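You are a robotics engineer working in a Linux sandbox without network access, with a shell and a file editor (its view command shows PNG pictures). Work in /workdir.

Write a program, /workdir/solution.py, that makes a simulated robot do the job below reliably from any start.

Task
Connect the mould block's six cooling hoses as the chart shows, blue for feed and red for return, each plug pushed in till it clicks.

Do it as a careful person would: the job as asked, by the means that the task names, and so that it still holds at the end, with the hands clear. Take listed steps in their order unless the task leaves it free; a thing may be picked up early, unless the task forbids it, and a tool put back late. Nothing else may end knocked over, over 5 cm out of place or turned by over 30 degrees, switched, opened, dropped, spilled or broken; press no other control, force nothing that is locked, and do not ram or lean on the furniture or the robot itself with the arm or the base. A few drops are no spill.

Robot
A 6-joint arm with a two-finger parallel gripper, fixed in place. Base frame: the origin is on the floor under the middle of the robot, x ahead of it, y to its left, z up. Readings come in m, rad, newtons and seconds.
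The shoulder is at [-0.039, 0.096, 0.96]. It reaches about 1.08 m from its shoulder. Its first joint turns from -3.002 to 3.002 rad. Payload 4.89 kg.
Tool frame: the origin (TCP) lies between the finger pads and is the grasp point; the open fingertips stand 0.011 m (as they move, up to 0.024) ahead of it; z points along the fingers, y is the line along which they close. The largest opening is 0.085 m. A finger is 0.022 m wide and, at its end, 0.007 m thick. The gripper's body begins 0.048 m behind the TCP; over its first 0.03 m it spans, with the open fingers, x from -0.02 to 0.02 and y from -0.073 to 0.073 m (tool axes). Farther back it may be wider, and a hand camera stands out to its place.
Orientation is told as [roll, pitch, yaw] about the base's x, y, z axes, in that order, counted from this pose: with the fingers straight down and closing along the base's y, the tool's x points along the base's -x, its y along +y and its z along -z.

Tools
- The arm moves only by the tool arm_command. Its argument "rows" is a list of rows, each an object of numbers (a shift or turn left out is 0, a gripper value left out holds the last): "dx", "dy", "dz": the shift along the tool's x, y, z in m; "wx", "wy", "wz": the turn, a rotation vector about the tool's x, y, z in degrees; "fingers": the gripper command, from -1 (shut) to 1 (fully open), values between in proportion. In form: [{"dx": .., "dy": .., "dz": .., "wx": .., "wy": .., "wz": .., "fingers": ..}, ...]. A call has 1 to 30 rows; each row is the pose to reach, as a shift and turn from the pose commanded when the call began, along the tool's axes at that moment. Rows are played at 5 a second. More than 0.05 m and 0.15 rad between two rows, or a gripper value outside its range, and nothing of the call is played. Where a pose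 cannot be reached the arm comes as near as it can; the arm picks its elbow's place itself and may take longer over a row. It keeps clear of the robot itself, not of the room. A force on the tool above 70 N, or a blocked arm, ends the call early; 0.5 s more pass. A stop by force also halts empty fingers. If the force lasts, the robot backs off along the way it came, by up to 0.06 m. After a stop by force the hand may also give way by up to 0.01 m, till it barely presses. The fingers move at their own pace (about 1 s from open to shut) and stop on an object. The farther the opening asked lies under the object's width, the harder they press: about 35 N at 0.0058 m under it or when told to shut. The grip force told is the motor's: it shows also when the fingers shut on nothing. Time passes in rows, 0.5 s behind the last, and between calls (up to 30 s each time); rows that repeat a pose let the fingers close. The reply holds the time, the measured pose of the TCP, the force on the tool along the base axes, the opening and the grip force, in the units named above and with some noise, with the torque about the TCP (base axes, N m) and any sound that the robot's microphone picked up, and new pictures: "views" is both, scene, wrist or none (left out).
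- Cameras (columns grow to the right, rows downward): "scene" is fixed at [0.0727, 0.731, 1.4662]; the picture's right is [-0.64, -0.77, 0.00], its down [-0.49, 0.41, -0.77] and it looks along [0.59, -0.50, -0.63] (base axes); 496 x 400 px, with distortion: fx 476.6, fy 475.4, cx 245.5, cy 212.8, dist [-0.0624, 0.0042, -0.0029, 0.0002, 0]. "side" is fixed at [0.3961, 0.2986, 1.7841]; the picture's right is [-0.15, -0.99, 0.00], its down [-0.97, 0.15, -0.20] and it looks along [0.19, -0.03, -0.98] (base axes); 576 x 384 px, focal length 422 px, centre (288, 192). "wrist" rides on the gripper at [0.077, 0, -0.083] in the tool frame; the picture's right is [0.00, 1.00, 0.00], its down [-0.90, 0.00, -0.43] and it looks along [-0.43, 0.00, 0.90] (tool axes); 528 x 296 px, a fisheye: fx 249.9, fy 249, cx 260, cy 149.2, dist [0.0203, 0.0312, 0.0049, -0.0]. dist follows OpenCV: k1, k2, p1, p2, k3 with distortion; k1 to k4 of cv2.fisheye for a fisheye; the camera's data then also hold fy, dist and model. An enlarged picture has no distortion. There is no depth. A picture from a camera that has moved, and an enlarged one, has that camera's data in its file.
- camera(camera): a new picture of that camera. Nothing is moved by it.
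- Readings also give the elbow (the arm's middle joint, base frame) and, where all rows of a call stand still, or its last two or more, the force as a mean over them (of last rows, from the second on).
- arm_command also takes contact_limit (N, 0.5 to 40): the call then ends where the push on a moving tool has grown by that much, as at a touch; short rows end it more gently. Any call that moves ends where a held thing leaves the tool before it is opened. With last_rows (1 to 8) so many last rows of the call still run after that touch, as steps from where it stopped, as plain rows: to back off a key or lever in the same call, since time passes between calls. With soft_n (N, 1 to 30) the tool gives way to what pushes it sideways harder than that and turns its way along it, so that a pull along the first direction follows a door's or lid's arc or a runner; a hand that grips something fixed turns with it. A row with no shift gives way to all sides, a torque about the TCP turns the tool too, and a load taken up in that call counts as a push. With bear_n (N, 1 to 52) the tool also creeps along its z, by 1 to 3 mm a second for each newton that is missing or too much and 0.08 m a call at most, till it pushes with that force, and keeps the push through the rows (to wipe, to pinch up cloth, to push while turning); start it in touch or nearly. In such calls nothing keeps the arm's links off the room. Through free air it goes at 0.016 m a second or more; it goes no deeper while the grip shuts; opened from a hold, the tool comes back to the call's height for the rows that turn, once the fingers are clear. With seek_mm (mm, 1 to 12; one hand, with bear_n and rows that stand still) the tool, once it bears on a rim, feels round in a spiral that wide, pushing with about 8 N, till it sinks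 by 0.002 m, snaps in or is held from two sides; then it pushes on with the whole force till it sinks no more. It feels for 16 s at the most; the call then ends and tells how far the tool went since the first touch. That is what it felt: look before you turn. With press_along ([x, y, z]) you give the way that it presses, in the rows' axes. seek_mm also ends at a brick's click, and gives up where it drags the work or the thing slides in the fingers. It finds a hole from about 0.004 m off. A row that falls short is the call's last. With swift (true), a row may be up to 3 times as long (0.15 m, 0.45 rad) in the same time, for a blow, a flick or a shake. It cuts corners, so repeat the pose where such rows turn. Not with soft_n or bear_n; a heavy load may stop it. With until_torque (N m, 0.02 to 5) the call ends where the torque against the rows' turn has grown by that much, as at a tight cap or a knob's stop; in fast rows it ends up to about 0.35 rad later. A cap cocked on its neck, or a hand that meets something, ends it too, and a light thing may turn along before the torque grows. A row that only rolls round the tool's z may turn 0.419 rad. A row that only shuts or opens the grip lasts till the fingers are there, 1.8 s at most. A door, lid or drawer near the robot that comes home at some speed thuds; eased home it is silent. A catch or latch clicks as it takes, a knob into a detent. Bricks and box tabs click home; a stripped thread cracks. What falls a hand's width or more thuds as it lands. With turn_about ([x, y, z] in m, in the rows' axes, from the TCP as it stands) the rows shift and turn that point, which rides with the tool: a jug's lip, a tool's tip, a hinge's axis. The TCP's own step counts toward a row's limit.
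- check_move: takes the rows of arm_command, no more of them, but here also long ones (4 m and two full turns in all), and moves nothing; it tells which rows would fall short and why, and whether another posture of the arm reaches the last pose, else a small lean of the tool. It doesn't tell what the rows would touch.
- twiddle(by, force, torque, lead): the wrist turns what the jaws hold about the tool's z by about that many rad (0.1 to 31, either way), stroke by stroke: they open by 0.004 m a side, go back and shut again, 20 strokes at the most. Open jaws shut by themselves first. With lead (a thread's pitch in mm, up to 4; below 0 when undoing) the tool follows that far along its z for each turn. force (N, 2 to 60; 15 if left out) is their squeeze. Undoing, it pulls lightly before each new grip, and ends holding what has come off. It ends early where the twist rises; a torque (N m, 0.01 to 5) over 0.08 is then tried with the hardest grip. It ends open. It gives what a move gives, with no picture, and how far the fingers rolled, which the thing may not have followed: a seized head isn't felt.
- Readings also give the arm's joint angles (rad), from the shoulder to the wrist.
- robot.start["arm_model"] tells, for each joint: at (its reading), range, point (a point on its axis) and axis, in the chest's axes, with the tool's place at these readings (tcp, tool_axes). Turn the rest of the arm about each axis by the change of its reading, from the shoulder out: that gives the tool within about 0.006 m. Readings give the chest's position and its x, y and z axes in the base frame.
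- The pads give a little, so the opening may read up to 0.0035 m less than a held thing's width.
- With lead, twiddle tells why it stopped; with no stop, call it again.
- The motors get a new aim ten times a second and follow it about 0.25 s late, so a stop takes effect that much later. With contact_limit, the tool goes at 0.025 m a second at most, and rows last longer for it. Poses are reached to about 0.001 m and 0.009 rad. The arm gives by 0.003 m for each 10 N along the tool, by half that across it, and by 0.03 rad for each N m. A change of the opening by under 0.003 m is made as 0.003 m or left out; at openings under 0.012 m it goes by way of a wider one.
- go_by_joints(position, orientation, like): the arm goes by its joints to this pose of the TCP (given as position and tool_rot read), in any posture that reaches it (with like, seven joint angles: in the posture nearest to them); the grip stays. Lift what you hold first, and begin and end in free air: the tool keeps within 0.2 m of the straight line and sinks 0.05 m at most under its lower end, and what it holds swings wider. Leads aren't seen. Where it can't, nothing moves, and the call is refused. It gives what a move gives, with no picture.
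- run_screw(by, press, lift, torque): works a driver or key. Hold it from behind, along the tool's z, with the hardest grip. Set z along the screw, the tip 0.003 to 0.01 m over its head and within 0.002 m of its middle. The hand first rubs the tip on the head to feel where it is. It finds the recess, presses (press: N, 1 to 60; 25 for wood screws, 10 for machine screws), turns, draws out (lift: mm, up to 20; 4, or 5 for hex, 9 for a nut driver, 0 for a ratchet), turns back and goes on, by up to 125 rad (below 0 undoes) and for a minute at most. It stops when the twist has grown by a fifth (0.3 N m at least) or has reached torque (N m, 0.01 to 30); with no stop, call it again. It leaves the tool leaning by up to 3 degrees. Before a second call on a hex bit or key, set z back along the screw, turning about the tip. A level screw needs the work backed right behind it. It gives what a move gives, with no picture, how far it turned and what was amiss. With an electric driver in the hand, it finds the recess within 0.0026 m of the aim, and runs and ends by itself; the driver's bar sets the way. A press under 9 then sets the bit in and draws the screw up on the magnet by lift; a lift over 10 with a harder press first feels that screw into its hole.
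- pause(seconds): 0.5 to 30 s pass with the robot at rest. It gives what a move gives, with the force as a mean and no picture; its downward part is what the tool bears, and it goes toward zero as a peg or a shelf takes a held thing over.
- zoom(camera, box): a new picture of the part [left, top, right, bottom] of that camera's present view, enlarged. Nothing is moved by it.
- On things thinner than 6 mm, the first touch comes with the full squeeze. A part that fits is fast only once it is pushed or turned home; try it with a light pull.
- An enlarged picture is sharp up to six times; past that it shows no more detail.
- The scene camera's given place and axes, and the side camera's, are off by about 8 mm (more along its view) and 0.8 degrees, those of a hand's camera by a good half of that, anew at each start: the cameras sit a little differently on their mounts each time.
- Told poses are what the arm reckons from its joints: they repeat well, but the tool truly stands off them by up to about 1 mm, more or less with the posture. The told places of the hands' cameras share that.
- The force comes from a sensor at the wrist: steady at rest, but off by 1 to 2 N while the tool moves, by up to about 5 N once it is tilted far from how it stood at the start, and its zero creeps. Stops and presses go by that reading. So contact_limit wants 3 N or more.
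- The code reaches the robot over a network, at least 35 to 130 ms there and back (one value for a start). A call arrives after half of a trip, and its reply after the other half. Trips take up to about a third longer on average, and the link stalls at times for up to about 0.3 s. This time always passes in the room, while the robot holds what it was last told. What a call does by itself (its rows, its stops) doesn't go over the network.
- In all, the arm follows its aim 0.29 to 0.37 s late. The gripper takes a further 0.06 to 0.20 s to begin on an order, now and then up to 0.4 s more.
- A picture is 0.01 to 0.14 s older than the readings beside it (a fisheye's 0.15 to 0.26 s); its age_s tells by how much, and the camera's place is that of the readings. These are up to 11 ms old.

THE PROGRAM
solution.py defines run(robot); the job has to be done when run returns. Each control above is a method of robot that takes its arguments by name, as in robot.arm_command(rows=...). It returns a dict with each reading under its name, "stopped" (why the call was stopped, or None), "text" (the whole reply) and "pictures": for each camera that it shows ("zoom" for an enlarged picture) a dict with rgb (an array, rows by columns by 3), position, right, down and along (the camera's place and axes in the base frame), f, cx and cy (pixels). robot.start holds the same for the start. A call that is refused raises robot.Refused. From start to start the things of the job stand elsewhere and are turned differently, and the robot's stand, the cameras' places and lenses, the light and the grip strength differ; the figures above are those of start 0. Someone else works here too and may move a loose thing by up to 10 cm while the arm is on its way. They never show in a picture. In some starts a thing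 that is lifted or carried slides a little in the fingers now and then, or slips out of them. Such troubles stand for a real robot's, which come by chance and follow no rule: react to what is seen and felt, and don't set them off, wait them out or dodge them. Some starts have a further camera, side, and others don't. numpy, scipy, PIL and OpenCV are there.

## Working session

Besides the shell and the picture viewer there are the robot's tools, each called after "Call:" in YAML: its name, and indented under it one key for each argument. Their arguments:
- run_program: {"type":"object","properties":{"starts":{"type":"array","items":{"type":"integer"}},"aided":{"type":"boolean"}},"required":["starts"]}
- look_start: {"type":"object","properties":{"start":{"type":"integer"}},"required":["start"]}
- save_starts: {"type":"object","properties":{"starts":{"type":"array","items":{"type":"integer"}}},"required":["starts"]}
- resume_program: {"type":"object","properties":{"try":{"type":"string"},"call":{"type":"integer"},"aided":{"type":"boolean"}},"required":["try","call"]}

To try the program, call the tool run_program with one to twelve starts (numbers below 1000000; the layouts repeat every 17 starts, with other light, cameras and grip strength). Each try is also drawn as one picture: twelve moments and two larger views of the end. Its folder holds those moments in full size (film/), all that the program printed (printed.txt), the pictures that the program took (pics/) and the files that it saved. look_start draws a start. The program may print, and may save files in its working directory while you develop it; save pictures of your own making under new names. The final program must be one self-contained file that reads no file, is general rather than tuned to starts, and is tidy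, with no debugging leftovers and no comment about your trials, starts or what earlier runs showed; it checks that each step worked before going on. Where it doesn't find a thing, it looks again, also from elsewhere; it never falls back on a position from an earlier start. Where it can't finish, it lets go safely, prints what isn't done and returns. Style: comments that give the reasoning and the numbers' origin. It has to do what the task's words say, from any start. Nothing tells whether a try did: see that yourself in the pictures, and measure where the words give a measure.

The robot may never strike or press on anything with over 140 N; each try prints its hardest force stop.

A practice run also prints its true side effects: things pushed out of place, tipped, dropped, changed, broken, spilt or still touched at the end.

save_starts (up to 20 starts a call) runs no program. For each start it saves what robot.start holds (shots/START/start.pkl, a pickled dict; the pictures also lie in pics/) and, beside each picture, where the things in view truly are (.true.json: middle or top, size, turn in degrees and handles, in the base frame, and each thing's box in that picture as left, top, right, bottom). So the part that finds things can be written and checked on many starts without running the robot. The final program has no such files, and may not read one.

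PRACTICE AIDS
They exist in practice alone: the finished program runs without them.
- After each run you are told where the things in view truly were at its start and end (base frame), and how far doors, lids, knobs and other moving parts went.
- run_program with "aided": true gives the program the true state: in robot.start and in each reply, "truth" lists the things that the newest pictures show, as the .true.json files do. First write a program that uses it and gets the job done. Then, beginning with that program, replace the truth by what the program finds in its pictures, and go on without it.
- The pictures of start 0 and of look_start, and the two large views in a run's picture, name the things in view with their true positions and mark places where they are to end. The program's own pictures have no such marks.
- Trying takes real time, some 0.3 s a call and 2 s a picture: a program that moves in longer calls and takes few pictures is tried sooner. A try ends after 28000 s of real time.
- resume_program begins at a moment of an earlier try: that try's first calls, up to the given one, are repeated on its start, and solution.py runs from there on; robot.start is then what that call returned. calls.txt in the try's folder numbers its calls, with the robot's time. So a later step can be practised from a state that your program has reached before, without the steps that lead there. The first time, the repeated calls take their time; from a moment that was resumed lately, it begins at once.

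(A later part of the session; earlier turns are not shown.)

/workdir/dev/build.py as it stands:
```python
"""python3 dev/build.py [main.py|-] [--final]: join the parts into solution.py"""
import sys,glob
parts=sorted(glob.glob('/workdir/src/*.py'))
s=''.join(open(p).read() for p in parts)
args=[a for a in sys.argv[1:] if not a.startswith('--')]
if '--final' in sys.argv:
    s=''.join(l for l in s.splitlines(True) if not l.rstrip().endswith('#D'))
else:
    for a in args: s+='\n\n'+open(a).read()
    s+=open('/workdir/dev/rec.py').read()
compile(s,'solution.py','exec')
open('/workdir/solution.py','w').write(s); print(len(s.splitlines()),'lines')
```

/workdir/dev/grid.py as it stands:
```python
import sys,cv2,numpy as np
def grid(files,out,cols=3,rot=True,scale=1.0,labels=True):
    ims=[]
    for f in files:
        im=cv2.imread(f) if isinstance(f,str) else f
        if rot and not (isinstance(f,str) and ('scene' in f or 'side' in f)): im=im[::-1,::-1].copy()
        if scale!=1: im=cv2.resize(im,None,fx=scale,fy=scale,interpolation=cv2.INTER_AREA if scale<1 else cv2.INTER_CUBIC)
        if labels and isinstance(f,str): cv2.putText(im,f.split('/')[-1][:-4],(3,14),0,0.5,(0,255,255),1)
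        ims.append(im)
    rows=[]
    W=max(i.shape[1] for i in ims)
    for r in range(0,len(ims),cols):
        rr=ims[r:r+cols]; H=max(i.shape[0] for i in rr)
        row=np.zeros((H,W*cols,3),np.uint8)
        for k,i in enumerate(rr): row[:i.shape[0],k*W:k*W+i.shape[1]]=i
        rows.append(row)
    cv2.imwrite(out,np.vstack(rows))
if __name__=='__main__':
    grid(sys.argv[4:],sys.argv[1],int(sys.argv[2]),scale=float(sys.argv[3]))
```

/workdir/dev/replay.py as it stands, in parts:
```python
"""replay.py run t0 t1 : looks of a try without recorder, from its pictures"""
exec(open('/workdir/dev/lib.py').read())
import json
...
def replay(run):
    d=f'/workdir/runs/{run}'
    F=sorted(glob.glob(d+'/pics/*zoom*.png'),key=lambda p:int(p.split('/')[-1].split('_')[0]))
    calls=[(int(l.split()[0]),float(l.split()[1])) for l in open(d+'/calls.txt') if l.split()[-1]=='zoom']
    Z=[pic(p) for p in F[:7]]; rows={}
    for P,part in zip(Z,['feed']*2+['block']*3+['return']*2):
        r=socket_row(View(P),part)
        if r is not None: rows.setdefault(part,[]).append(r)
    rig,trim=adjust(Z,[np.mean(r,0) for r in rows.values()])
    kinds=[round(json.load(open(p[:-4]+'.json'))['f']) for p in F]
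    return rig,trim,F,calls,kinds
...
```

View /workdir/view/g.png

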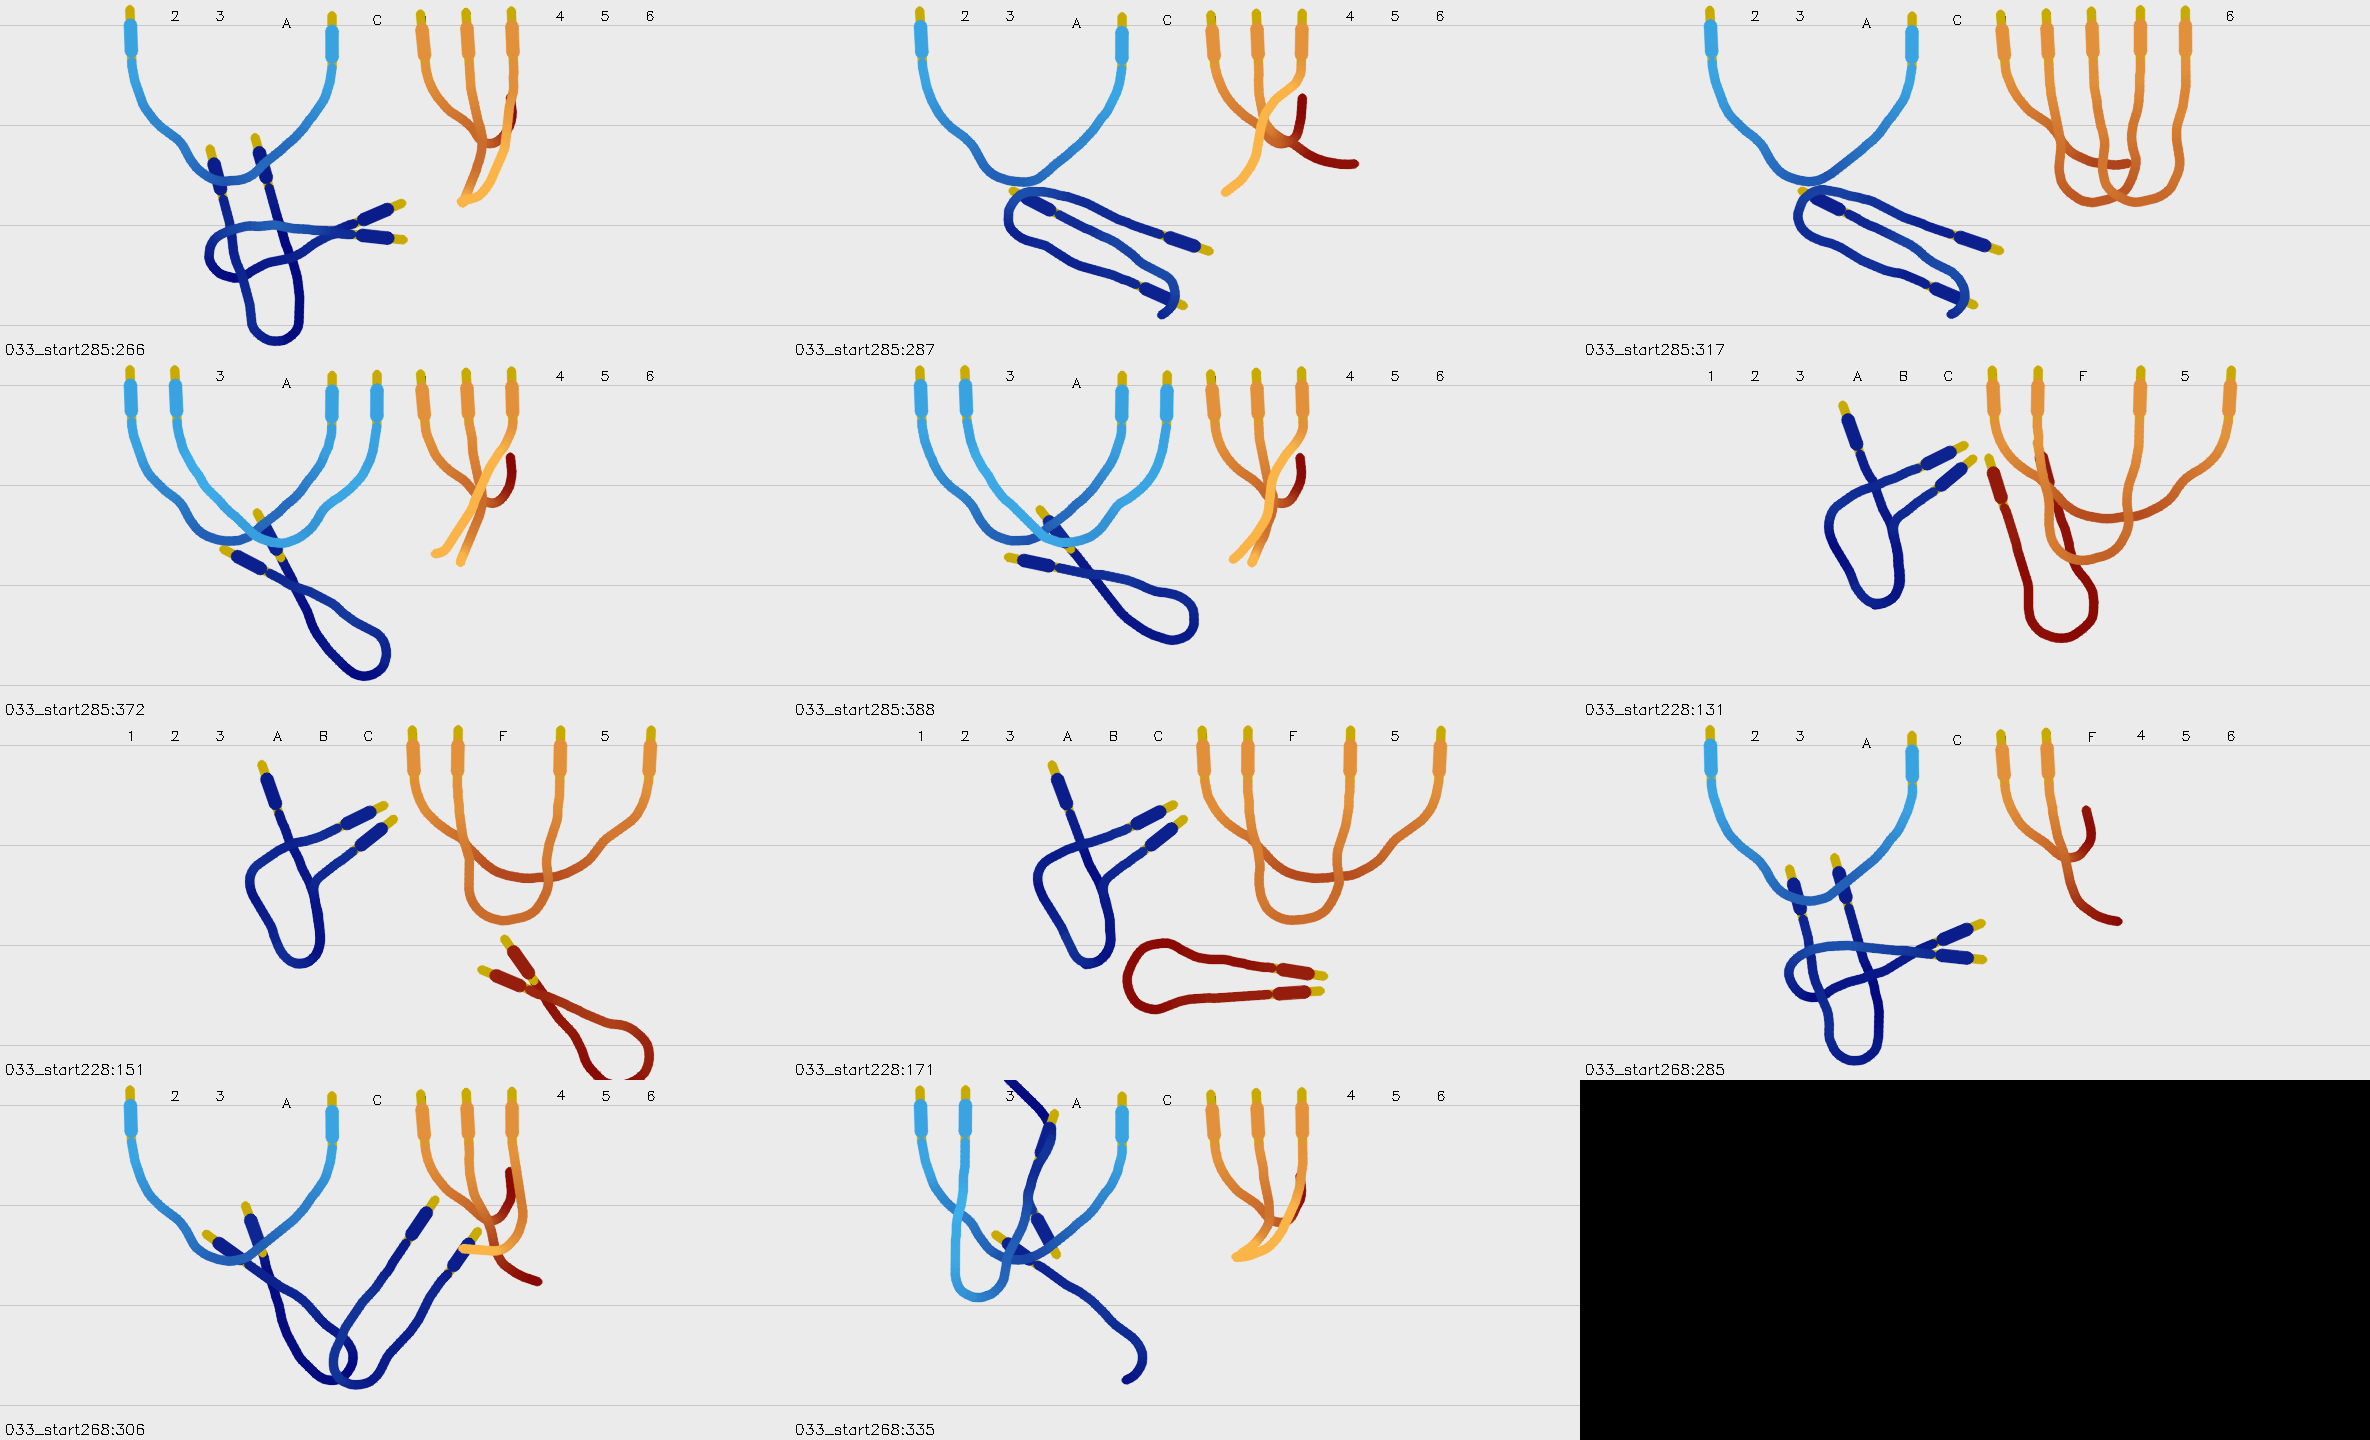

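```bash
cd /workdir && python3 dev/build.py --final && python3 dev/lint.py && cp solution.py dev/final_c.py && md5sum solution.py && diff dev/final_b.py solution.py
```

```text
1678 lines
unused top ['run']
unused methods []
unused attrs set()
undefined ['stride']
leftovers []
0 long 0
0b0e8b64ca0fb77205eae9a8042dcf74  solution.py
1092,1093c1092,1093
<     """Whether the hose's bend would hook onto a connected hose, if it were lifted by this plug."""
<     return threaded(crossings(plug, plugs)[1]) > HOSE_LENGTH / 2
---
>     """Whether the hose's bend would hook onto a hose that lies across it, if it were lifted by this plug."""
>     return max(map(threaded, crossings(plug, plugs))) > HOSE_LENGTH / 2
1117a1118,1122
> def set_wide(plug, piece):
>     """How far to the left of a held piece the hose's other plug is set down: the U closes as it hangs."""
>     return math.copysign(0.08, (plug.hose.mean(0) - piece.centre) @ left_of(piece.axis))
> 
> 
1127c1132,1134
<         origin, body, creeps = middle, plug.hose, (0,)
---
>         origin, creeps = middle, (0,)
>         # The hanging plug has to come down on the bench too, and it swings by 20 mm.
>         body = np.vstack([plug.hose, piece.centre + 1.25 * set_wide(plug, piece) * left_of(piece.axis)])
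1300,1302c1307,1312
<     def shed(self):
<         """Lift on till a hose that is hooked onto the held one slips off, before that moves on."""
<         self.move(self.arm.shifted(0.11 * UP - 0.03 * self.rig.ahead), stride=0.015, hold=5)
---
>     def shed(self, tilt=0.0):
>         """Lift on till a hose that is hooked onto the held one slips off, far enough from the bench's front edge."""
>         held, rig = self.grip.plug(self.arm.aim), self.rig
>         spot = held.centre + max((rig.middle - held.centre) @ rig.ahead - 0.17, 0) * rig.ahead
>         self.move(*(self.aloft(spot, height, held.heading, tilt) for height in (HANG, HANG + 0.11)),
>                   stride=0.015, hold=5)
1313c1323
<             self.shed()
---
>             self.shed(TILT)
1337,1342c1347,1349
<     def lay_hose(self, place, side, ridden):
<         """Lay a whole hose at a place, with its other leg to this side (1: left).
< 
<         The U closes as it hangs. So its other plug, which is on the bench from a height of 0.2 on, is set down wide.
<         """
<         spot = place.centre + 0.08 * side * left_of(place.axis)
---
>     def lay_hose(self, place, wide, ridden):
>         """Lay a whole hose at a place. Its other plug, on the bench from a height of 0.2 on, is set down wide."""
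>         spot = place.centre + wide * left_of(place.axis)
1468c1475
< FLUSH = 0.0013                   # a sleeve is seen to 0.7 mm; one that the catch hasn't taken stands 3 mm proud
---
> FLUSH = 0.0015                   # a sleeve is seen to 0.7 mm; one that the catch hasn't taken stands 3 mm proud
1524,1525c1531
<             side = np.sign((plug.hose.mean(0) - piece.centre) @ left_of(piece.axis))
<             self.fitter.lay_hose(place, side, bool(crossings(plug, self.plugs)[0]))
---
>             self.fitter.lay_hose(place, set_wide(plug, piece), bool(crossings(plug, self.plugs)[0]))
1562a1569
>             # Of two hoses that are woven together, the one that is more often on top disturbs the other less.
1564c1571
<             ridden = 0.004 + 0.05 * under if under else 0.0
---
>             ridden = 0.002 * (1 + max(len(riders), 1)) + 0.05 * under if under else 0.0
1580c1587,1589
<             return self.move_aside(plug)
---
>             # While the socket holds this hose, another that is hooked onto it can be drawn off.
>             riders = [other for other in self.plugs if other.mate and crossings(plug, [other])[0]]
>             return self.move_aside(riders[0] if riders and len(self.tried) < 3 else plug)
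1593a1603,1604
>         # The faces are placed to about 1 mm, which shows as a gap that all sleeves share.
>         shared = np.median([0.0, 0.0] + [plug.proud for plug in filled.values()])
1595c1606
<             if plug.socket not in self.clicked or plug.proud > FLUSH:
---
>             if plug.socket not in self.clicked or plug.proud > shared + FLUSH:
```

Call:
run_program:
  starts: [300,301,302,303,304,305,306,307,308,309,310,311]

```text
start 300: the program ran to its end; ended at 739 s after 355 calls; force stops 0; side effects: none; picture: runs/034_start300/film.png
truly, at the start (base frame, m): blue hose middle [0.595, 0.587, 0.745]; blue hose plug middle [0.701, 0.576, 0.748], turned 71.0 degrees; blue hose plug middle [0.685, 0.528, 0.748], turned 71.0 degrees; blue hose middle [0.594, 0.479, 0.745]; blue hose plug middle [0.7, 0.474, 0.748], turned 74.0 degrees; blue hose plug middle [0.686, 0.426, 0.748], turned 74.0 degrees; blue hose middle [0.655, 0.345, 0.745]; blue hose plug middle [0.759, 0.369, 0.748], turned 89.0 degrees; blue hose plug middle [0.759, 0.319, 0.748], turned 89.0 degrees; red hose middle [0.582, 0.27, 0.745]; red hose plug middle [0.687, 0.284, 0.748], turned 84.0 degrees; red hose plug middle [0.682, 0.234, 0.748], turned 84.0 degrees; red hose middle [0.655, 0.131, 0.745]; red hose plug middle [0.751, 0.176, 0.748], turned 101.0 degrees; red hose plug middle [0.761, 0.127, 0.748], turned 102.0 degrees; red hose middle [0.648, 0.013, 0.745]
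truly, at the end (base frame, m): blue hose middle [0.693, 0.446, 0.782]; blue hose plug middle [0.797, 0.475, 0.788], turned 90.0 degrees; blue hose plug middle [0.796, 0.422, 0.788], turned 95.0 degrees; blue hose middle [0.706, 0.467, 0.775]; blue hose plug middle [0.797, 0.565, 0.788], turned 92.0 degrees; blue hose plug middle [0.8, 0.378, 0.788], turned 92.0 degrees; blue hose middle [0.707, 0.422, 0.778]; blue hose plug middle [0.797, 0.52, 0.788], turned 92.0 degrees; blue hose plug middle [0.803, 0.333, 0.788], turned 93.0 degrees; red hose middle [0.702, 0.192, 0.778]; red hose plug middle [0.811, 0.242, 0.788], turned 95.0 degrees; red hose plug middle [0.797, 0.136, 0.788], turned 89.0 degrees; red hose middle [0.719, 0.165, 0.775]; red hose plug middle [0.807, 0.286, 0.788], turned 97.0 degrees; red hose plug middle [0.797, 0.046, 0.788], turned 88.0 degrees; red hose middle [0.704, 0.147, 0.78]
All six hoses are connected as the chart shows.

start 301: the program ran to its end; ended at 876 s after 397 calls; force stops 0; side effects: none; picture: runs/034_start301/film.png
truly, at the start (base frame, m): blue hose middle [0.665, 0.58, 0.745]; blue hose plug middle [0.771, 0.581, 0.748], turned 77.0 degrees; blue hose plug middle [0.76, 0.532, 0.748], turned 77.0 degrees; blue hose middle [0.638, 0.409, 0.745]; blue hose plug middle [0.742, 0.432, 0.748], turned 89.0 degrees; blue hose plug middle [0.741, 0.382, 0.748], turned 89.0 degrees; blue hose middle [0.582, 0.279, 0.745]; blue hose plug middle [0.675, 0.332, 0.748], turned 106.0 degrees; blue hose plug middle [0.689, 0.284, 0.748], turned 106.0 degrees; red hose middle [0.611, 0.164, 0.745]; red hose plug middle [0.695, 0.229, 0.748], turned 114.0 degrees; red hose plug middle [0.715,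 0.183, 0.748], turned 114.0 degrees; red hose middle [0.579, 0.07, 0.745]; red hose plug middle [0.668, 0.127, 0.748], turned 109.0 degrees; red hose plug middle [0.685, 0.079, 0.748], turned 109.0 degrees; red hose middle [0.585, -0.061, 0.745]
truly, at the end (base frame, m): blue hose middle [0.693, 0.398, 0.781]; blue hose plug middle [0.797, 0.425, 0.788], turned 90.0 degrees; blue hose plug middle [0.797, 0.368, 0.788], turned 90.0 degrees; blue hose middle [0.704, 0.419, 0.775]; blue hose plug middle [0.797, 0.515, 0.788], turned 92.0 degrees; blue hose plug middle [0.797, 0.323, 0.788], turned 88.0 degrees; blue hose middle [0.704, 0.374, 0.777]; blue hose plug middle [0.797, 0.47, 0.788], turned 91.0 degrees; blue hose plug middle [0.797, 0.279, 0.788], turned 88.0 degrees; red hose middle [0.695, 0.091, 0.781]; red hose plug middle [0.797, 0.143, 0.788], turned 91.0 degrees; red hose plug middle [0.797, 0.04, 0.788], turned 90.0 degrees; red hose middle [0.713, 0.114, 0.775]; red hose plug middle [0.797, 0.232, 0.788], turned 93.0 degrees; red hose plug middle [0.797, -0.004, 0.788], turned 87.0 degrees; red hose middle [0.695, 0.137, 0.778]
All six hoses are connected as the chart shows.

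start 302: the program ran to its end; ended at 1087 s after 457 calls; force stops 0; side effects: none; picture: runs/034_start302/film.png
truly, at the start (base frame, m): blue hose middle [0.473, 0.462, 0.745]; blue hose plug middle [0.57, 0.505, 0.748], turned 100.0 degrees; blue hose plug middle [0.579, 0.455, 0.748], turned 100.0 degrees; blue hose middle [0.464, 0.33, 0.748]; blue hose plug middle [0.558, 0.379, 0.749], turned 104.0 degrees; blue hose plug middle [0.57, 0.334, 0.748], turned 106.0 degrees; blue hose middle [0.489, 0.317, 0.754]; blue hose plug middle [0.519, 0.218, 0.749], turned -156.0 degrees; blue hose plug middle [0.495, 0.218, 0.75], turned 171.0 degrees; red hose middle [0.534, 0.154, 0.745]; red hose plug middle [0.635, 0.186, 0.748], turned 94.0 degrees; red hose plug middle [0.638, 0.136, 0.748], turned 94.0 degrees; red hose middle [0.472, 0.068, 0.745]; red hose plug middle [0.577, 0.079, 0.748], turned 83.0 degrees; red hose plug middle [0.571, 0.029, 0.748], turned 82.0 degrees; red hose middle [0.479, -0.023, 0.745]
truly, at the end (base frame, m): blue hose middle [0.603, 0.365, 0.777]; blue hose plug middle [0.697, 0.465, 0.788], turned 92.0 degrees; blue hose plug middle [0.691, 0.264, 0.788], turned 89.0 degrees; blue hose middle [0.59, 0.345, 0.789]; blue hose plug middle [0.689, 0.309, 0.788], turned -89.0 degrees; blue hose plug middle [0.697, 0.375, 0.788], turned -90.0 degrees; blue hose middle [0.603, 0.32, 0.785]; blue hose plug middle [0.692, 0.219, 0.788], turned -90.0 degrees; blue hose plug middle [0.697, 0.42, 0.788], turned -88.0 degrees; red hose middle [0.594, 0.035, 0.781]; red hose plug middle [0.695, 0.083, 0.788], turned 92.0 degrees; red hose plug middle [0.697, -0.01, 0.788], turned 90.0 degrees; red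 hose middle [0.609, 0.058, 0.775]; red hose plug middle [0.693, 0.173, 0.788], turned 94.0 degrees; red hose plug middle [0.697, -0.054, 0.788], turned 88.0 degrees; red hose middle [0.594, 0.079, 0.778]
All six hoses are connected as the chart shows.

start 303: the program ran to its end; ended at 807 s after 373 calls; force stops 0; side effects: none; picture: runs/034_start303/film.png
truly, at the start (base frame, m): blue hose middle [0.617, 0.58, 0.745]; blue hose plug middle [0.724, 0.582, 0.748], turned 78.0 degrees; blue hose plug middle [0.713, 0.533, 0.748], turned 78.0 degrees; blue hose middle [0.558, 0.439, 0.745]; blue hose plug middle [0.663, 0.423, 0.748], turned 68.0 degrees; blue hose plug middle [0.645, 0.377, 0.748], turned 68.0 degrees; blue hose middle [0.615, 0.341, 0.745]; blue hose plug middle [0.722, 0.338, 0.748], turned 75.0 degrees; blue hose plug middle [0.709, 0.289, 0.748], turned 75.0 degrees; red hose middle [0.638, 0.211, 0.745]; red hose plug middle [0.741, 0.24, 0.748], turned 92.0 degrees; red hose plug middle [0.743, 0.189, 0.748], turned 92.0 degrees; red hose middle [0.65, 0.081, 0.745]; red hose plug middle [0.747, 0.125, 0.748], turned 101.0 degrees; red hose plug middle [0.757, 0.076, 0.748], turned 101.0 degrees; red hose middle [0.593, -0.02, 0.745]
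truly, at the end (base frame, m): blue hose middle [0.698, 0.393, 0.782]; blue hose plug middle [0.797, 0.425, 0.788], turned 90.0 degrees; blue hose plug middle [0.805, 0.37, 0.788], turned 93.0 degrees; blue hose middle [0.709, 0.417, 0.775]; blue hose plug middle [0.797, 0.514, 0.788], turned 92.0 degrees; blue hose plug middle [0.807, 0.326, 0.788], turned 91.0 degrees; blue hose middle [0.711, 0.37, 0.778]; blue hose plug middle [0.797, 0.469, 0.788], turned 92.0 degrees; blue hose plug middle [0.81, 0.281, 0.788], turned 91.0 degrees; red hose middle [0.706, 0.097, 0.781]; red hose plug middle [0.818, 0.145, 0.788], turned 94.0 degrees; red hose plug middle [0.797, 0.04, 0.788], turned 90.0 degrees; red hose middle [0.722, 0.116, 0.775]; red hose plug middle [0.813, 0.235, 0.788], turned 96.0 degrees; red hose plug middle [0.797, -0.004, 0.788], turned 87.0 degrees; red hose middle [0.705, 0.142, 0.777]
All six hoses are connected as the chart shows.

start 304: the program ran to its end; ended at 846 s after 394 calls; force stops 0; side effects: none; picture: runs/034_start304/film.png
truly, at the start (base frame, m): blue hose middle [0.588, 0.501, 0.747]; blue hose plug middle [0.627, 0.6, 0.755], turned 146.0 degrees; blue hose plug middle [0.668, 0.571, 0.749], turned 145.0 degrees; blue hose middle [0.641, 0.573, 0.745]; blue hose plug middle [0.745, 0.593, 0.748], turned 87.0 degrees; blue hose plug middle [0.743, 0.543, 0.748], turned 88.0 degrees; blue hose middle [0.626, 0.371, 0.745]; blue hose plug middle [0.714, 0.43, 0.748], turned 110.0 degrees; blue hose plug middle [0.732, 0.383, 0.748], turned 110.0 degrees; red hose middle [0.642, 0.272, 0.745]; red hose plug middle [0.731, 0.328, 0.748], turned 108.0 degrees; red hose plug middle [0.748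, 0.281, 0.748], turned 109.0 degrees; red hose middle [0.58, 0.19, 0.745]; red hose plug middle [0.683, 0.199, 0.748], turned 82.0 degrees; red hose plug middle [0.682, 0.167, 0.748], turned 90.0 degrees; red hose middle [0.576, 0.091, 0.745]
truly, at the end (base frame, m): blue hose middle [0.706, 0.473, 0.777]; blue hose plug middle [0.797, 0.57, 0.788], turned 91.0 degrees; blue hose plug middle [0.8, 0.377, 0.788], turned 87.0 degrees; blue hose middle [0.695, 0.496, 0.782]; blue hose plug middle [0.797, 0.525, 0.788], turned 90.0 degrees; blue hose plug middle [0.801, 0.466, 0.788], turned 89.0 degrees; blue hose middle [0.707, 0.517, 0.774]; blue hose plug middle [0.797, 0.614, 0.788], turned 92.0 degrees; blue hose plug middle [0.8, 0.422, 0.788], turned 88.0 degrees; red hose middle [0.714, 0.213, 0.775]; red hose plug middle [0.799, 0.33, 0.788], turned 92.0 degrees; red hose plug middle [0.797, 0.096, 0.788], turned 88.0 degrees; red hose middle [0.696, 0.237, 0.778]; red hose plug middle [0.799, 0.286, 0.788], turned 90.0 degrees; red hose plug middle [0.797, 0.185, 0.788], turned 90.0 degrees; red hose middle [0.696, 0.191, 0.781]
All six hoses are connected as the chart shows.

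start 305: the program ran to its end; ended at 865 s after 395 calls; force stops 0; side effects: none; picture: runs/034_start305/film.png
truly, at the start (base frame, m): blue hose middle [0.571, 0.667, 0.745]; blue hose plug middle [0.678, 0.662, 0.748], turned 74.0 degrees; blue hose plug middle [0.664, 0.614, 0.748], turned 74.0 degrees; blue hose middle [0.557, 0.477, 0.745]; blue hose plug middle [0.647, 0.533, 0.748], turned 109.0 degrees; blue hose plug middle [0.663, 0.486, 0.748], turned 109.0 degrees; blue hose middle [0.617, 0.404, 0.745]; blue hose plug middle [0.722, 0.42, 0.748], turned 85.0 degrees; blue hose plug middle [0.718, 0.37, 0.748], turned 85.0 degrees; red hose middle [0.554, 0.286, 0.745]; red hose plug middle [0.647, 0.335, 0.748], turned 104.0 degrees; red hose plug middle [0.662, 0.287, 0.748], turned 104.0 degrees; red hose middle [0.514, 0.204, 0.745]; red hose plug middle [0.616, 0.223, 0.748], turned 87.0 degrees; red hose plug middle [0.618, 0.193, 0.748], turned 97.0 degrees; red hose middle [0.594, 0.04, 0.745]
truly, at the end (base frame, m): blue hose middle [0.65, 0.489, 0.782]; blue hose plug middle [0.747, 0.525, 0.788], turned 90.0 degrees; blue hose plug middle [0.76, 0.471, 0.788], turned 95.0 degrees; blue hose middle [0.663, 0.514, 0.775]; blue hose plug middle [0.747, 0.615, 0.788], turned 92.0 degrees; blue hose plug middle [0.764, 0.427, 0.788], turned 93.0 degrees; blue hose middle [0.665, 0.469, 0.778]; blue hose plug middle [0.747, 0.57, 0.788], turned 92.0 degrees; blue hose plug middle [0.768, 0.382, 0.788], turned 93.0 degrees; red hose middle [0.663, 0.202, 0.786]; red hose plug middle [0.747, 0.14, 0.788], turned -90.0 degrees; red hose plug middle [0.78, 0.247, 0.788], turned -85.0 degrees; red hose middle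 [0.661, 0.245, 0.779]; red hose plug middle [0.776, 0.291, 0.788], turned 95.0 degrees; red hose plug middle [0.746, 0.186, 0.788], turned 89.0 degrees; red hose middle [0.677, 0.217, 0.775]
All six hoses are connected as the chart shows.

start 306: the program ran to its end; ended at 935 s after 412 calls; force stops 0; side effects: none; picture: runs/034_start306/film.png
truly, at the start (base frame, m): blue hose middle [0.557, 0.586, 0.745]; blue hose plug middle [0.662, 0.565, 0.748], turned 65.0 degrees; blue hose plug middle [0.641, 0.519, 0.748], turned 65.0 degrees; blue hose middle [0.575, 0.426, 0.745]; blue hose plug middle [0.682, 0.426, 0.748], turned 77.0 degrees; blue hose plug middle [0.67, 0.377, 0.748], turned 77.0 degrees; blue hose middle [0.564, 0.279, 0.745]; blue hose plug middle [0.657, 0.331, 0.748], turned 106.0 degrees; blue hose plug middle [0.671, 0.283, 0.748], turned 106.0 degrees; red hose middle [0.586, 0.205, 0.747]; red hose plug middle [0.688, 0.232, 0.748], turned 91.0 degrees; red hose plug middle [0.69, 0.182, 0.749], turned 91.0 degrees; red hose middle [0.581, 0.144, 0.748]; red hose plug middle [0.675, 0.102, 0.749], turned 54.0 degrees; red hose plug middle [0.661, 0.076, 0.748], turned 63.0 degrees; red hose middle [0.595, -0.042, 0.745]
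truly, at the end (base frame, m): blue hose middle [0.64, 0.403, 0.781]; blue hose plug middle [0.747, 0.425, 0.788], turned 90.0 degrees; blue hose plug middle [0.74, 0.375, 0.788], turned 91.0 degrees; blue hose middle [0.651, 0.424, 0.773]; blue hose plug middle [0.747, 0.515, 0.788], turned 92.0 degrees; blue hose plug middle [0.741, 0.331, 0.788], turned 89.0 degrees; blue hose middle [0.651, 0.379, 0.775]; blue hose plug middle [0.747, 0.47, 0.788], turned 92.0 degrees; blue hose plug middle [0.742, 0.286, 0.788], turned 89.0 degrees; red hose middle [0.663, 0.116, 0.776]; red hose plug middle [0.742, 0.239, 0.788], turned 94.0 degrees; red hose plug middle [0.747, -0.004, 0.788], turned 88.0 degrees; red hose middle [0.644, 0.094, 0.786]; red hose plug middle [0.746, 0.04, 0.788], turned -90.0 degrees; red hose plug middle [0.745, 0.15, 0.788], turned -88.0 degrees; red hose middle [0.644, 0.138, 0.78]
All six hoses are connected as the chart shows.

start 307: the program ran to its end; ended at 756 s after 361 calls; force stops 0; side effects: none; picture: runs/034_start307/film.png
truly, at the start (base frame, m): blue hose middle [0.617, 0.415, 0.745]; blue hose plug middle [0.724, 0.411, 0.748], turned 74.0 degrees; blue hose plug middle [0.71, 0.363, 0.748], turned 75.0 degrees; blue hose middle [0.733, 0.319, 0.745]; blue hose plug middle [0.829, 0.366, 0.748], turned 103.0 degrees; blue hose plug middle [0.84, 0.317, 0.748], turned 103.0 degrees; blue hose middle [0.713, 0.185, 0.745]; blue hose plug middle [0.813, 0.223, 0.748], turned 97.0 degrees; blue hose plug middle [0.82, 0.173, 0.748], turned 98.0 degrees; red hose middle [0.73, 0.076, 0.745]; red hose plug middle [0.825, 0.123, 0.748], turned 102.0 degrees; red hose plug middle [0.836, 0.074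, 0.748], turned 103.0 degrees; red hose middle [0.662, -0.016, 0.745]; red hose plug middle [0.76, 0.024, 0.748], turned 99.0 degrees; red hose plug middle [0.768, -0.026, 0.748], turned 99.0 degrees; red hose middle [0.663, -0.094, 0.745]
truly, at the end (base frame, m): blue hose middle [0.802, 0.29, 0.782]; blue hose plug middle [0.897, 0.325, 0.788], turned 90.0 degrees; blue hose plug middle [0.912, 0.263, 0.788], turned 86.0 degrees; blue hose middle [0.812, 0.315, 0.775]; blue hose plug middle [0.897, 0.414, 0.788], turned 92.0 degrees; blue hose plug middle [0.91, 0.219, 0.788], turned 85.0 degrees; blue hose middle [0.81, 0.272, 0.777]; blue hose plug middle [0.897, 0.369, 0.788], turned 92.0 degrees; blue hose plug middle [0.907, 0.174, 0.788], turned 84.0 degrees; red hose middle [0.817, 0.014, 0.775]; red hose plug middle [0.904, 0.128, 0.788], turned 89.0 degrees; red hose plug middle [0.897, -0.104, 0.788], turned 88.0 degrees; red hose middle [0.797, 0.038, 0.778]; red hose plug middle [0.902, 0.083, 0.788], turned 88.0 degrees; red hose plug middle [0.897, -0.015, 0.788], turned 89.0 degrees; red hose middle [0.796, -0.008, 0.781]
All six hoses are connected as the chart shows.

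start 308: the program ran to its end; ended at 854 s after 385 calls; force stops 0; side effects: none; picture: runs/034_start308/film.png
truly, at the start (base frame, m): blue hose middle [0.644, 0.447, 0.745]; blue hose plug middle [0.744, 0.482, 0.748], turned 96.0 degrees; blue hose plug middle [0.75, 0.433, 0.748], turned 96.0 degrees; blue hose middle [0.66, 0.349, 0.745]; blue hose plug middle [0.765, 0.369, 0.748], turned 87.0 degrees; blue hose plug middle [0.762, 0.319, 0.748], turned 87.0 degrees; blue hose middle [0.745, 0.245, 0.748]; blue hose plug middle [0.84, 0.286, 0.748], turned 101.0 degrees; blue hose plug middle [0.85, 0.255, 0.748], turned 106.0 degrees; red hose middle [0.773, 0.195, 0.748]; red hose plug middle [0.877, 0.172, 0.749], turned 65.0 degrees; red hose plug middle [0.855, 0.128, 0.748], turned 65.0 degrees; red hose middle [0.717, 0.081, 0.745]; red hose plug middle [0.823, 0.072, 0.748], turned 72.0 degrees; red hose plug middle [0.807, 0.024, 0.748], turned 72.0 degrees; red hose middle [0.646, -0.087, 0.745]
truly, at the end (base frame, m): blue hose middle [0.805, 0.319, 0.777]; blue hose plug middle [0.897, 0.419, 0.788], turned 92.0 degrees; blue hose plug middle [0.896, 0.22, 0.788], turned 89.0 degrees; blue hose middle [0.805, 0.365, 0.774]; blue hose plug middle [0.897, 0.464, 0.788], turned 92.0 degrees; blue hose plug middle [0.895, 0.265, 0.788], turned 89.0 degrees; blue hose middle [0.792, 0.342, 0.782]; blue hose plug middle [0.897, 0.375, 0.788], turned 90.0 degrees; blue hose plug middle [0.895, 0.309, 0.788], turned 91.0 degrees; red hose middle [0.795, 0.036, 0.78]; red hose plug middle [0.897, 0.084, 0.788], turned 91.0 degrees; red hose plug middle [0.897, -0.01, 0.788], turned 90.0 degrees; red hose middle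 [0.811, 0.059, 0.775]; red hose plug middle [0.896, 0.173, 0.788], turned 93.0 degrees; red hose plug middle [0.897, -0.054, 0.788], turned 88.0 degrees; red hose middle [0.795, 0.082, 0.777]
All six hoses are connected as the chart shows.

start 309: the program ran to its end; ended at 1326 s after 579 calls; force stops 0; side effects: none; picture: runs/034_start309/film.png
truly, at the start (base frame, m): blue hose middle [0.696, 0.544, 0.745]; blue hose plug middle [0.802, 0.533, 0.748], turned 70.0 degrees; blue hose plug middle [0.786, 0.486, 0.748], turned 70.0 degrees; blue hose middle [0.706, 0.423, 0.745]; blue hose plug middle [0.807, 0.391, 0.748], turned 59.0 degrees; blue hose plug middle [0.782, 0.348, 0.748], turned 59.0 degrees; blue hose middle [0.704, 0.32, 0.745]; blue hose plug middle [0.807, 0.292, 0.748], turned 61.0 degrees; blue hose plug middle [0.783, 0.248, 0.748], turned 61.0 degrees; red hose middle [0.623, 0.123, 0.745]; red hose plug middle [0.713, 0.182, 0.748], turned 111.0 degrees; red hose plug middle [0.726, 0.138, 0.748], turned 112.0 degrees; red hose middle [0.642, -0.018, 0.756]; red hose plug middle [0.694, 0.067, 0.75], turned -20.0 degrees; red hose plug middle [0.717, 0.047, 0.749], turned -55.0 degrees; red hose middle [0.707, -0.005, 0.745]
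truly, at the end (base frame, m): blue hose middle [0.755, 0.321, 0.776]; blue hose plug middle [0.846, 0.419, 0.788], turned 92.0 degrees; blue hose plug middle [0.848, 0.227, 0.788], turned 92.0 degrees; blue hose middle [0.755, 0.367, 0.773]; blue hose plug middle [0.847, 0.464, 0.788], turned 92.0 degrees; blue hose plug middle [0.845, 0.272, 0.788], turned 92.0 degrees; blue hose middle [0.741, 0.347, 0.781]; blue hose plug middle [0.847, 0.375, 0.788], turned 90.0 degrees; blue hose plug middle [0.842, 0.316, 0.788], turned 94.0 degrees; red hose middle [0.764, 0.062, 0.776]; red hose plug middle [0.851, 0.18, 0.788], turned 97.0 degrees; red hose plug middle [0.847, -0.054, 0.788], turned 88.0 degrees; red hose middle [0.749, 0.087, 0.779]; red hose plug middle [0.847, 0.035, 0.788], turned -91.0 degrees; red hose plug middle [0.854, 0.136, 0.788], turned -86.0 degrees; red hose middle [0.751, 0.027, 0.786]
All six hoses are connected as the chart shows.

start 310: the program ran to its end; ended at 848 s after 397 calls; force stops 0; side effects: none; picture: runs/034_start310/film.png
truly, at the start (base frame, m): blue hose middle [0.72, 0.589, 0.749]; blue hose plug middle [0.821, 0.587, 0.75], turned -83.0 degrees; blue hose plug middle [0.817, 0.559, 0.749], turned -115.0 degrees; blue hose middle [0.67, 0.446, 0.745]; blue hose plug middle [0.776, 0.451, 0.748], turned 79.0 degrees; blue hose plug middle [0.767, 0.396, 0.748], turned 76.0 degrees; blue hose middle [0.68, 0.348, 0.745]; blue hose plug middle [0.783, 0.322, 0.748], turned 62.0 degrees; blue hose plug middle [0.76, 0.277, 0.748], turned 62.0 degrees; red hose middle [0.675, 0.207, 0.745]; red hose plug middle [0.781, 0.216, 0.748], turned 81.0 degrees; red hose plug middle [0.773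, 0.166, 0.748], turned 81.0 degrees; red hose middle [0.683, 0.085, 0.745]; red hose plug middle [0.785, 0.116, 0.748], turned 93.0 degrees; red hose plug middle [0.787, 0.066, 0.748], turned 93.0 degrees; red hose middle [0.672, -0.002, 0.745]
truly, at the end (base frame, m): blue hose middle [0.743, 0.396, 0.786]; blue hose plug middle [0.847, 0.368, 0.788], turned -90.0 degrees; blue hose plug middle [0.846, 0.425, 0.788], turned -90.0 degrees; blue hose middle [0.754, 0.419, 0.776]; blue hose plug middle [0.847, 0.514, 0.788], turned 92.0 degrees; blue hose plug middle [0.847, 0.323, 0.788], turned 88.0 degrees; blue hose middle [0.754, 0.374, 0.779]; blue hose plug middle [0.847, 0.47, 0.788], turned 91.0 degrees; blue hose plug middle [0.847, 0.278, 0.788], turned 88.0 degrees; red hose middle [0.763, 0.114, 0.776]; red hose plug middle [0.847, 0.231, 0.788], turned 93.0 degrees; red hose plug middle [0.847, -0.004, 0.788], turned 88.0 degrees; red hose middle [0.745, 0.091, 0.786]; red hose plug middle [0.847, 0.04, 0.788], turned -90.0 degrees; red hose plug middle [0.847, 0.142, 0.788], turned -89.0 degrees; red hose middle [0.745, 0.136, 0.78]
All six hoses are connected as the chart shows.

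start 311: the program ran to its end; ended at 746 s after 352 calls; force stops 0; side effects: none; picture: runs/034_start311/film.png
truly, at the start (base frame, m): blue hose middle [0.645, 0.472, 0.745]; blue hose plug middle [0.75, 0.457, 0.748], turned 68.0 degrees; blue hose plug middle [0.732, 0.411, 0.748], turned 68.0 degrees; blue hose middle [0.643, 0.359, 0.745]; blue hose plug middle [0.749, 0.358, 0.748], turned 76.0 degrees; blue hose plug middle [0.737, 0.309, 0.748], turned 76.0 degrees; blue hose middle [0.62, 0.197, 0.745]; blue hose plug middle [0.721, 0.23, 0.748], turned 95.0 degrees; blue hose plug middle [0.725, 0.18, 0.748], turned 95.0 degrees; red hose middle [0.607, 0.112, 0.745]; red hose plug middle [0.711, 0.133, 0.748], turned 87.0 degrees; red hose plug middle [0.709, 0.083, 0.748], turned 88.0 degrees; red hose middle [0.654, -0.028, 0.745]; red hose plug middle [0.739, 0.036, 0.748], turned 113.0 degrees; red hose plug middle [0.759, -0.01, 0.748], turned 114.0 degrees; red hose middle [0.603, -0.105, 0.745]
truly, at the end (base frame, m): blue hose middle [0.697, 0.293, 0.781]; blue hose plug middle [0.797, 0.325, 0.788], turned 90.0 degrees; blue hose plug middle [0.804, 0.268, 0.788], turned 91.0 degrees; blue hose middle [0.709, 0.317, 0.775]; blue hose plug middle [0.797, 0.414, 0.788], turned 92.0 degrees; blue hose plug middle [0.805, 0.224, 0.788], turned 90.0 degrees; blue hose middle [0.709, 0.271, 0.778]; blue hose plug middle [0.797, 0.369, 0.788], turned 92.0 degrees; blue hose plug middle [0.806, 0.179, 0.788], turned 89.0 degrees; red hose middle [0.701, 0.04, 0.778]; red hose plug middle [0.809, 0.088, 0.788], turned 92.0 degrees; red hose plug middle [0.797, -0.015, 0.788], turned 89.0 degrees; red hose middle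 [0.719, 0.015, 0.775]; red hose plug middle [0.807, 0.132, 0.788], turned 94.0 degrees; red hose plug middle [0.797, -0.104, 0.788], turned 88.0 degrees; red hose middle [0.702, -0.005, 0.781]
All six hoses are connected as the chart shows.
```

```bash
cd /workdir && cat > dev/ends.py <<'E'
exec(open('/workdir/dev/lib.py').read())
ims=[]
for d in sorted(glob.glob(f'/workdir/runs/{sys.argv[1]}_*')):
    F=sorted(glob.glob(d+'/pics/*zoom*.png'),key=lambda p:int(p.split('/')[-1].split('_')[0]))
    for p in (F[-5],F[-2]):
        im=cv2.imread(p); im=im[int(0.3*im.shape[0]):]; im=cv2.rotate(cv2.resize(im,None,fx=0.72,fy=0.72,interpolation=cv2.INTER_AREA),cv2.ROTATE_180)
        cv2.putText(im,d.split('start')[1],(4,im.shape[0]-6),0,0.6,(255,255,255),2); ims.append(im)
grid(ims,'view/ends.png',4,rot=False)
E
python3 dev/ends.py 034; python3 dev/replay.py 034_start309 0 900 | cut -c1-900
```

```text
F2 F4 F6 F8 F10 F12 F14 F16 W18 N25 H36 W46 N53 H62 W71 N78 H89 H97 W101 N108 H114 W121 N128 H136 W146 W167 N174 H185 W194 W212 W218 W235 W252 N259 W274 W294 N301 H312 W323 W341 W358 N365 H374
```

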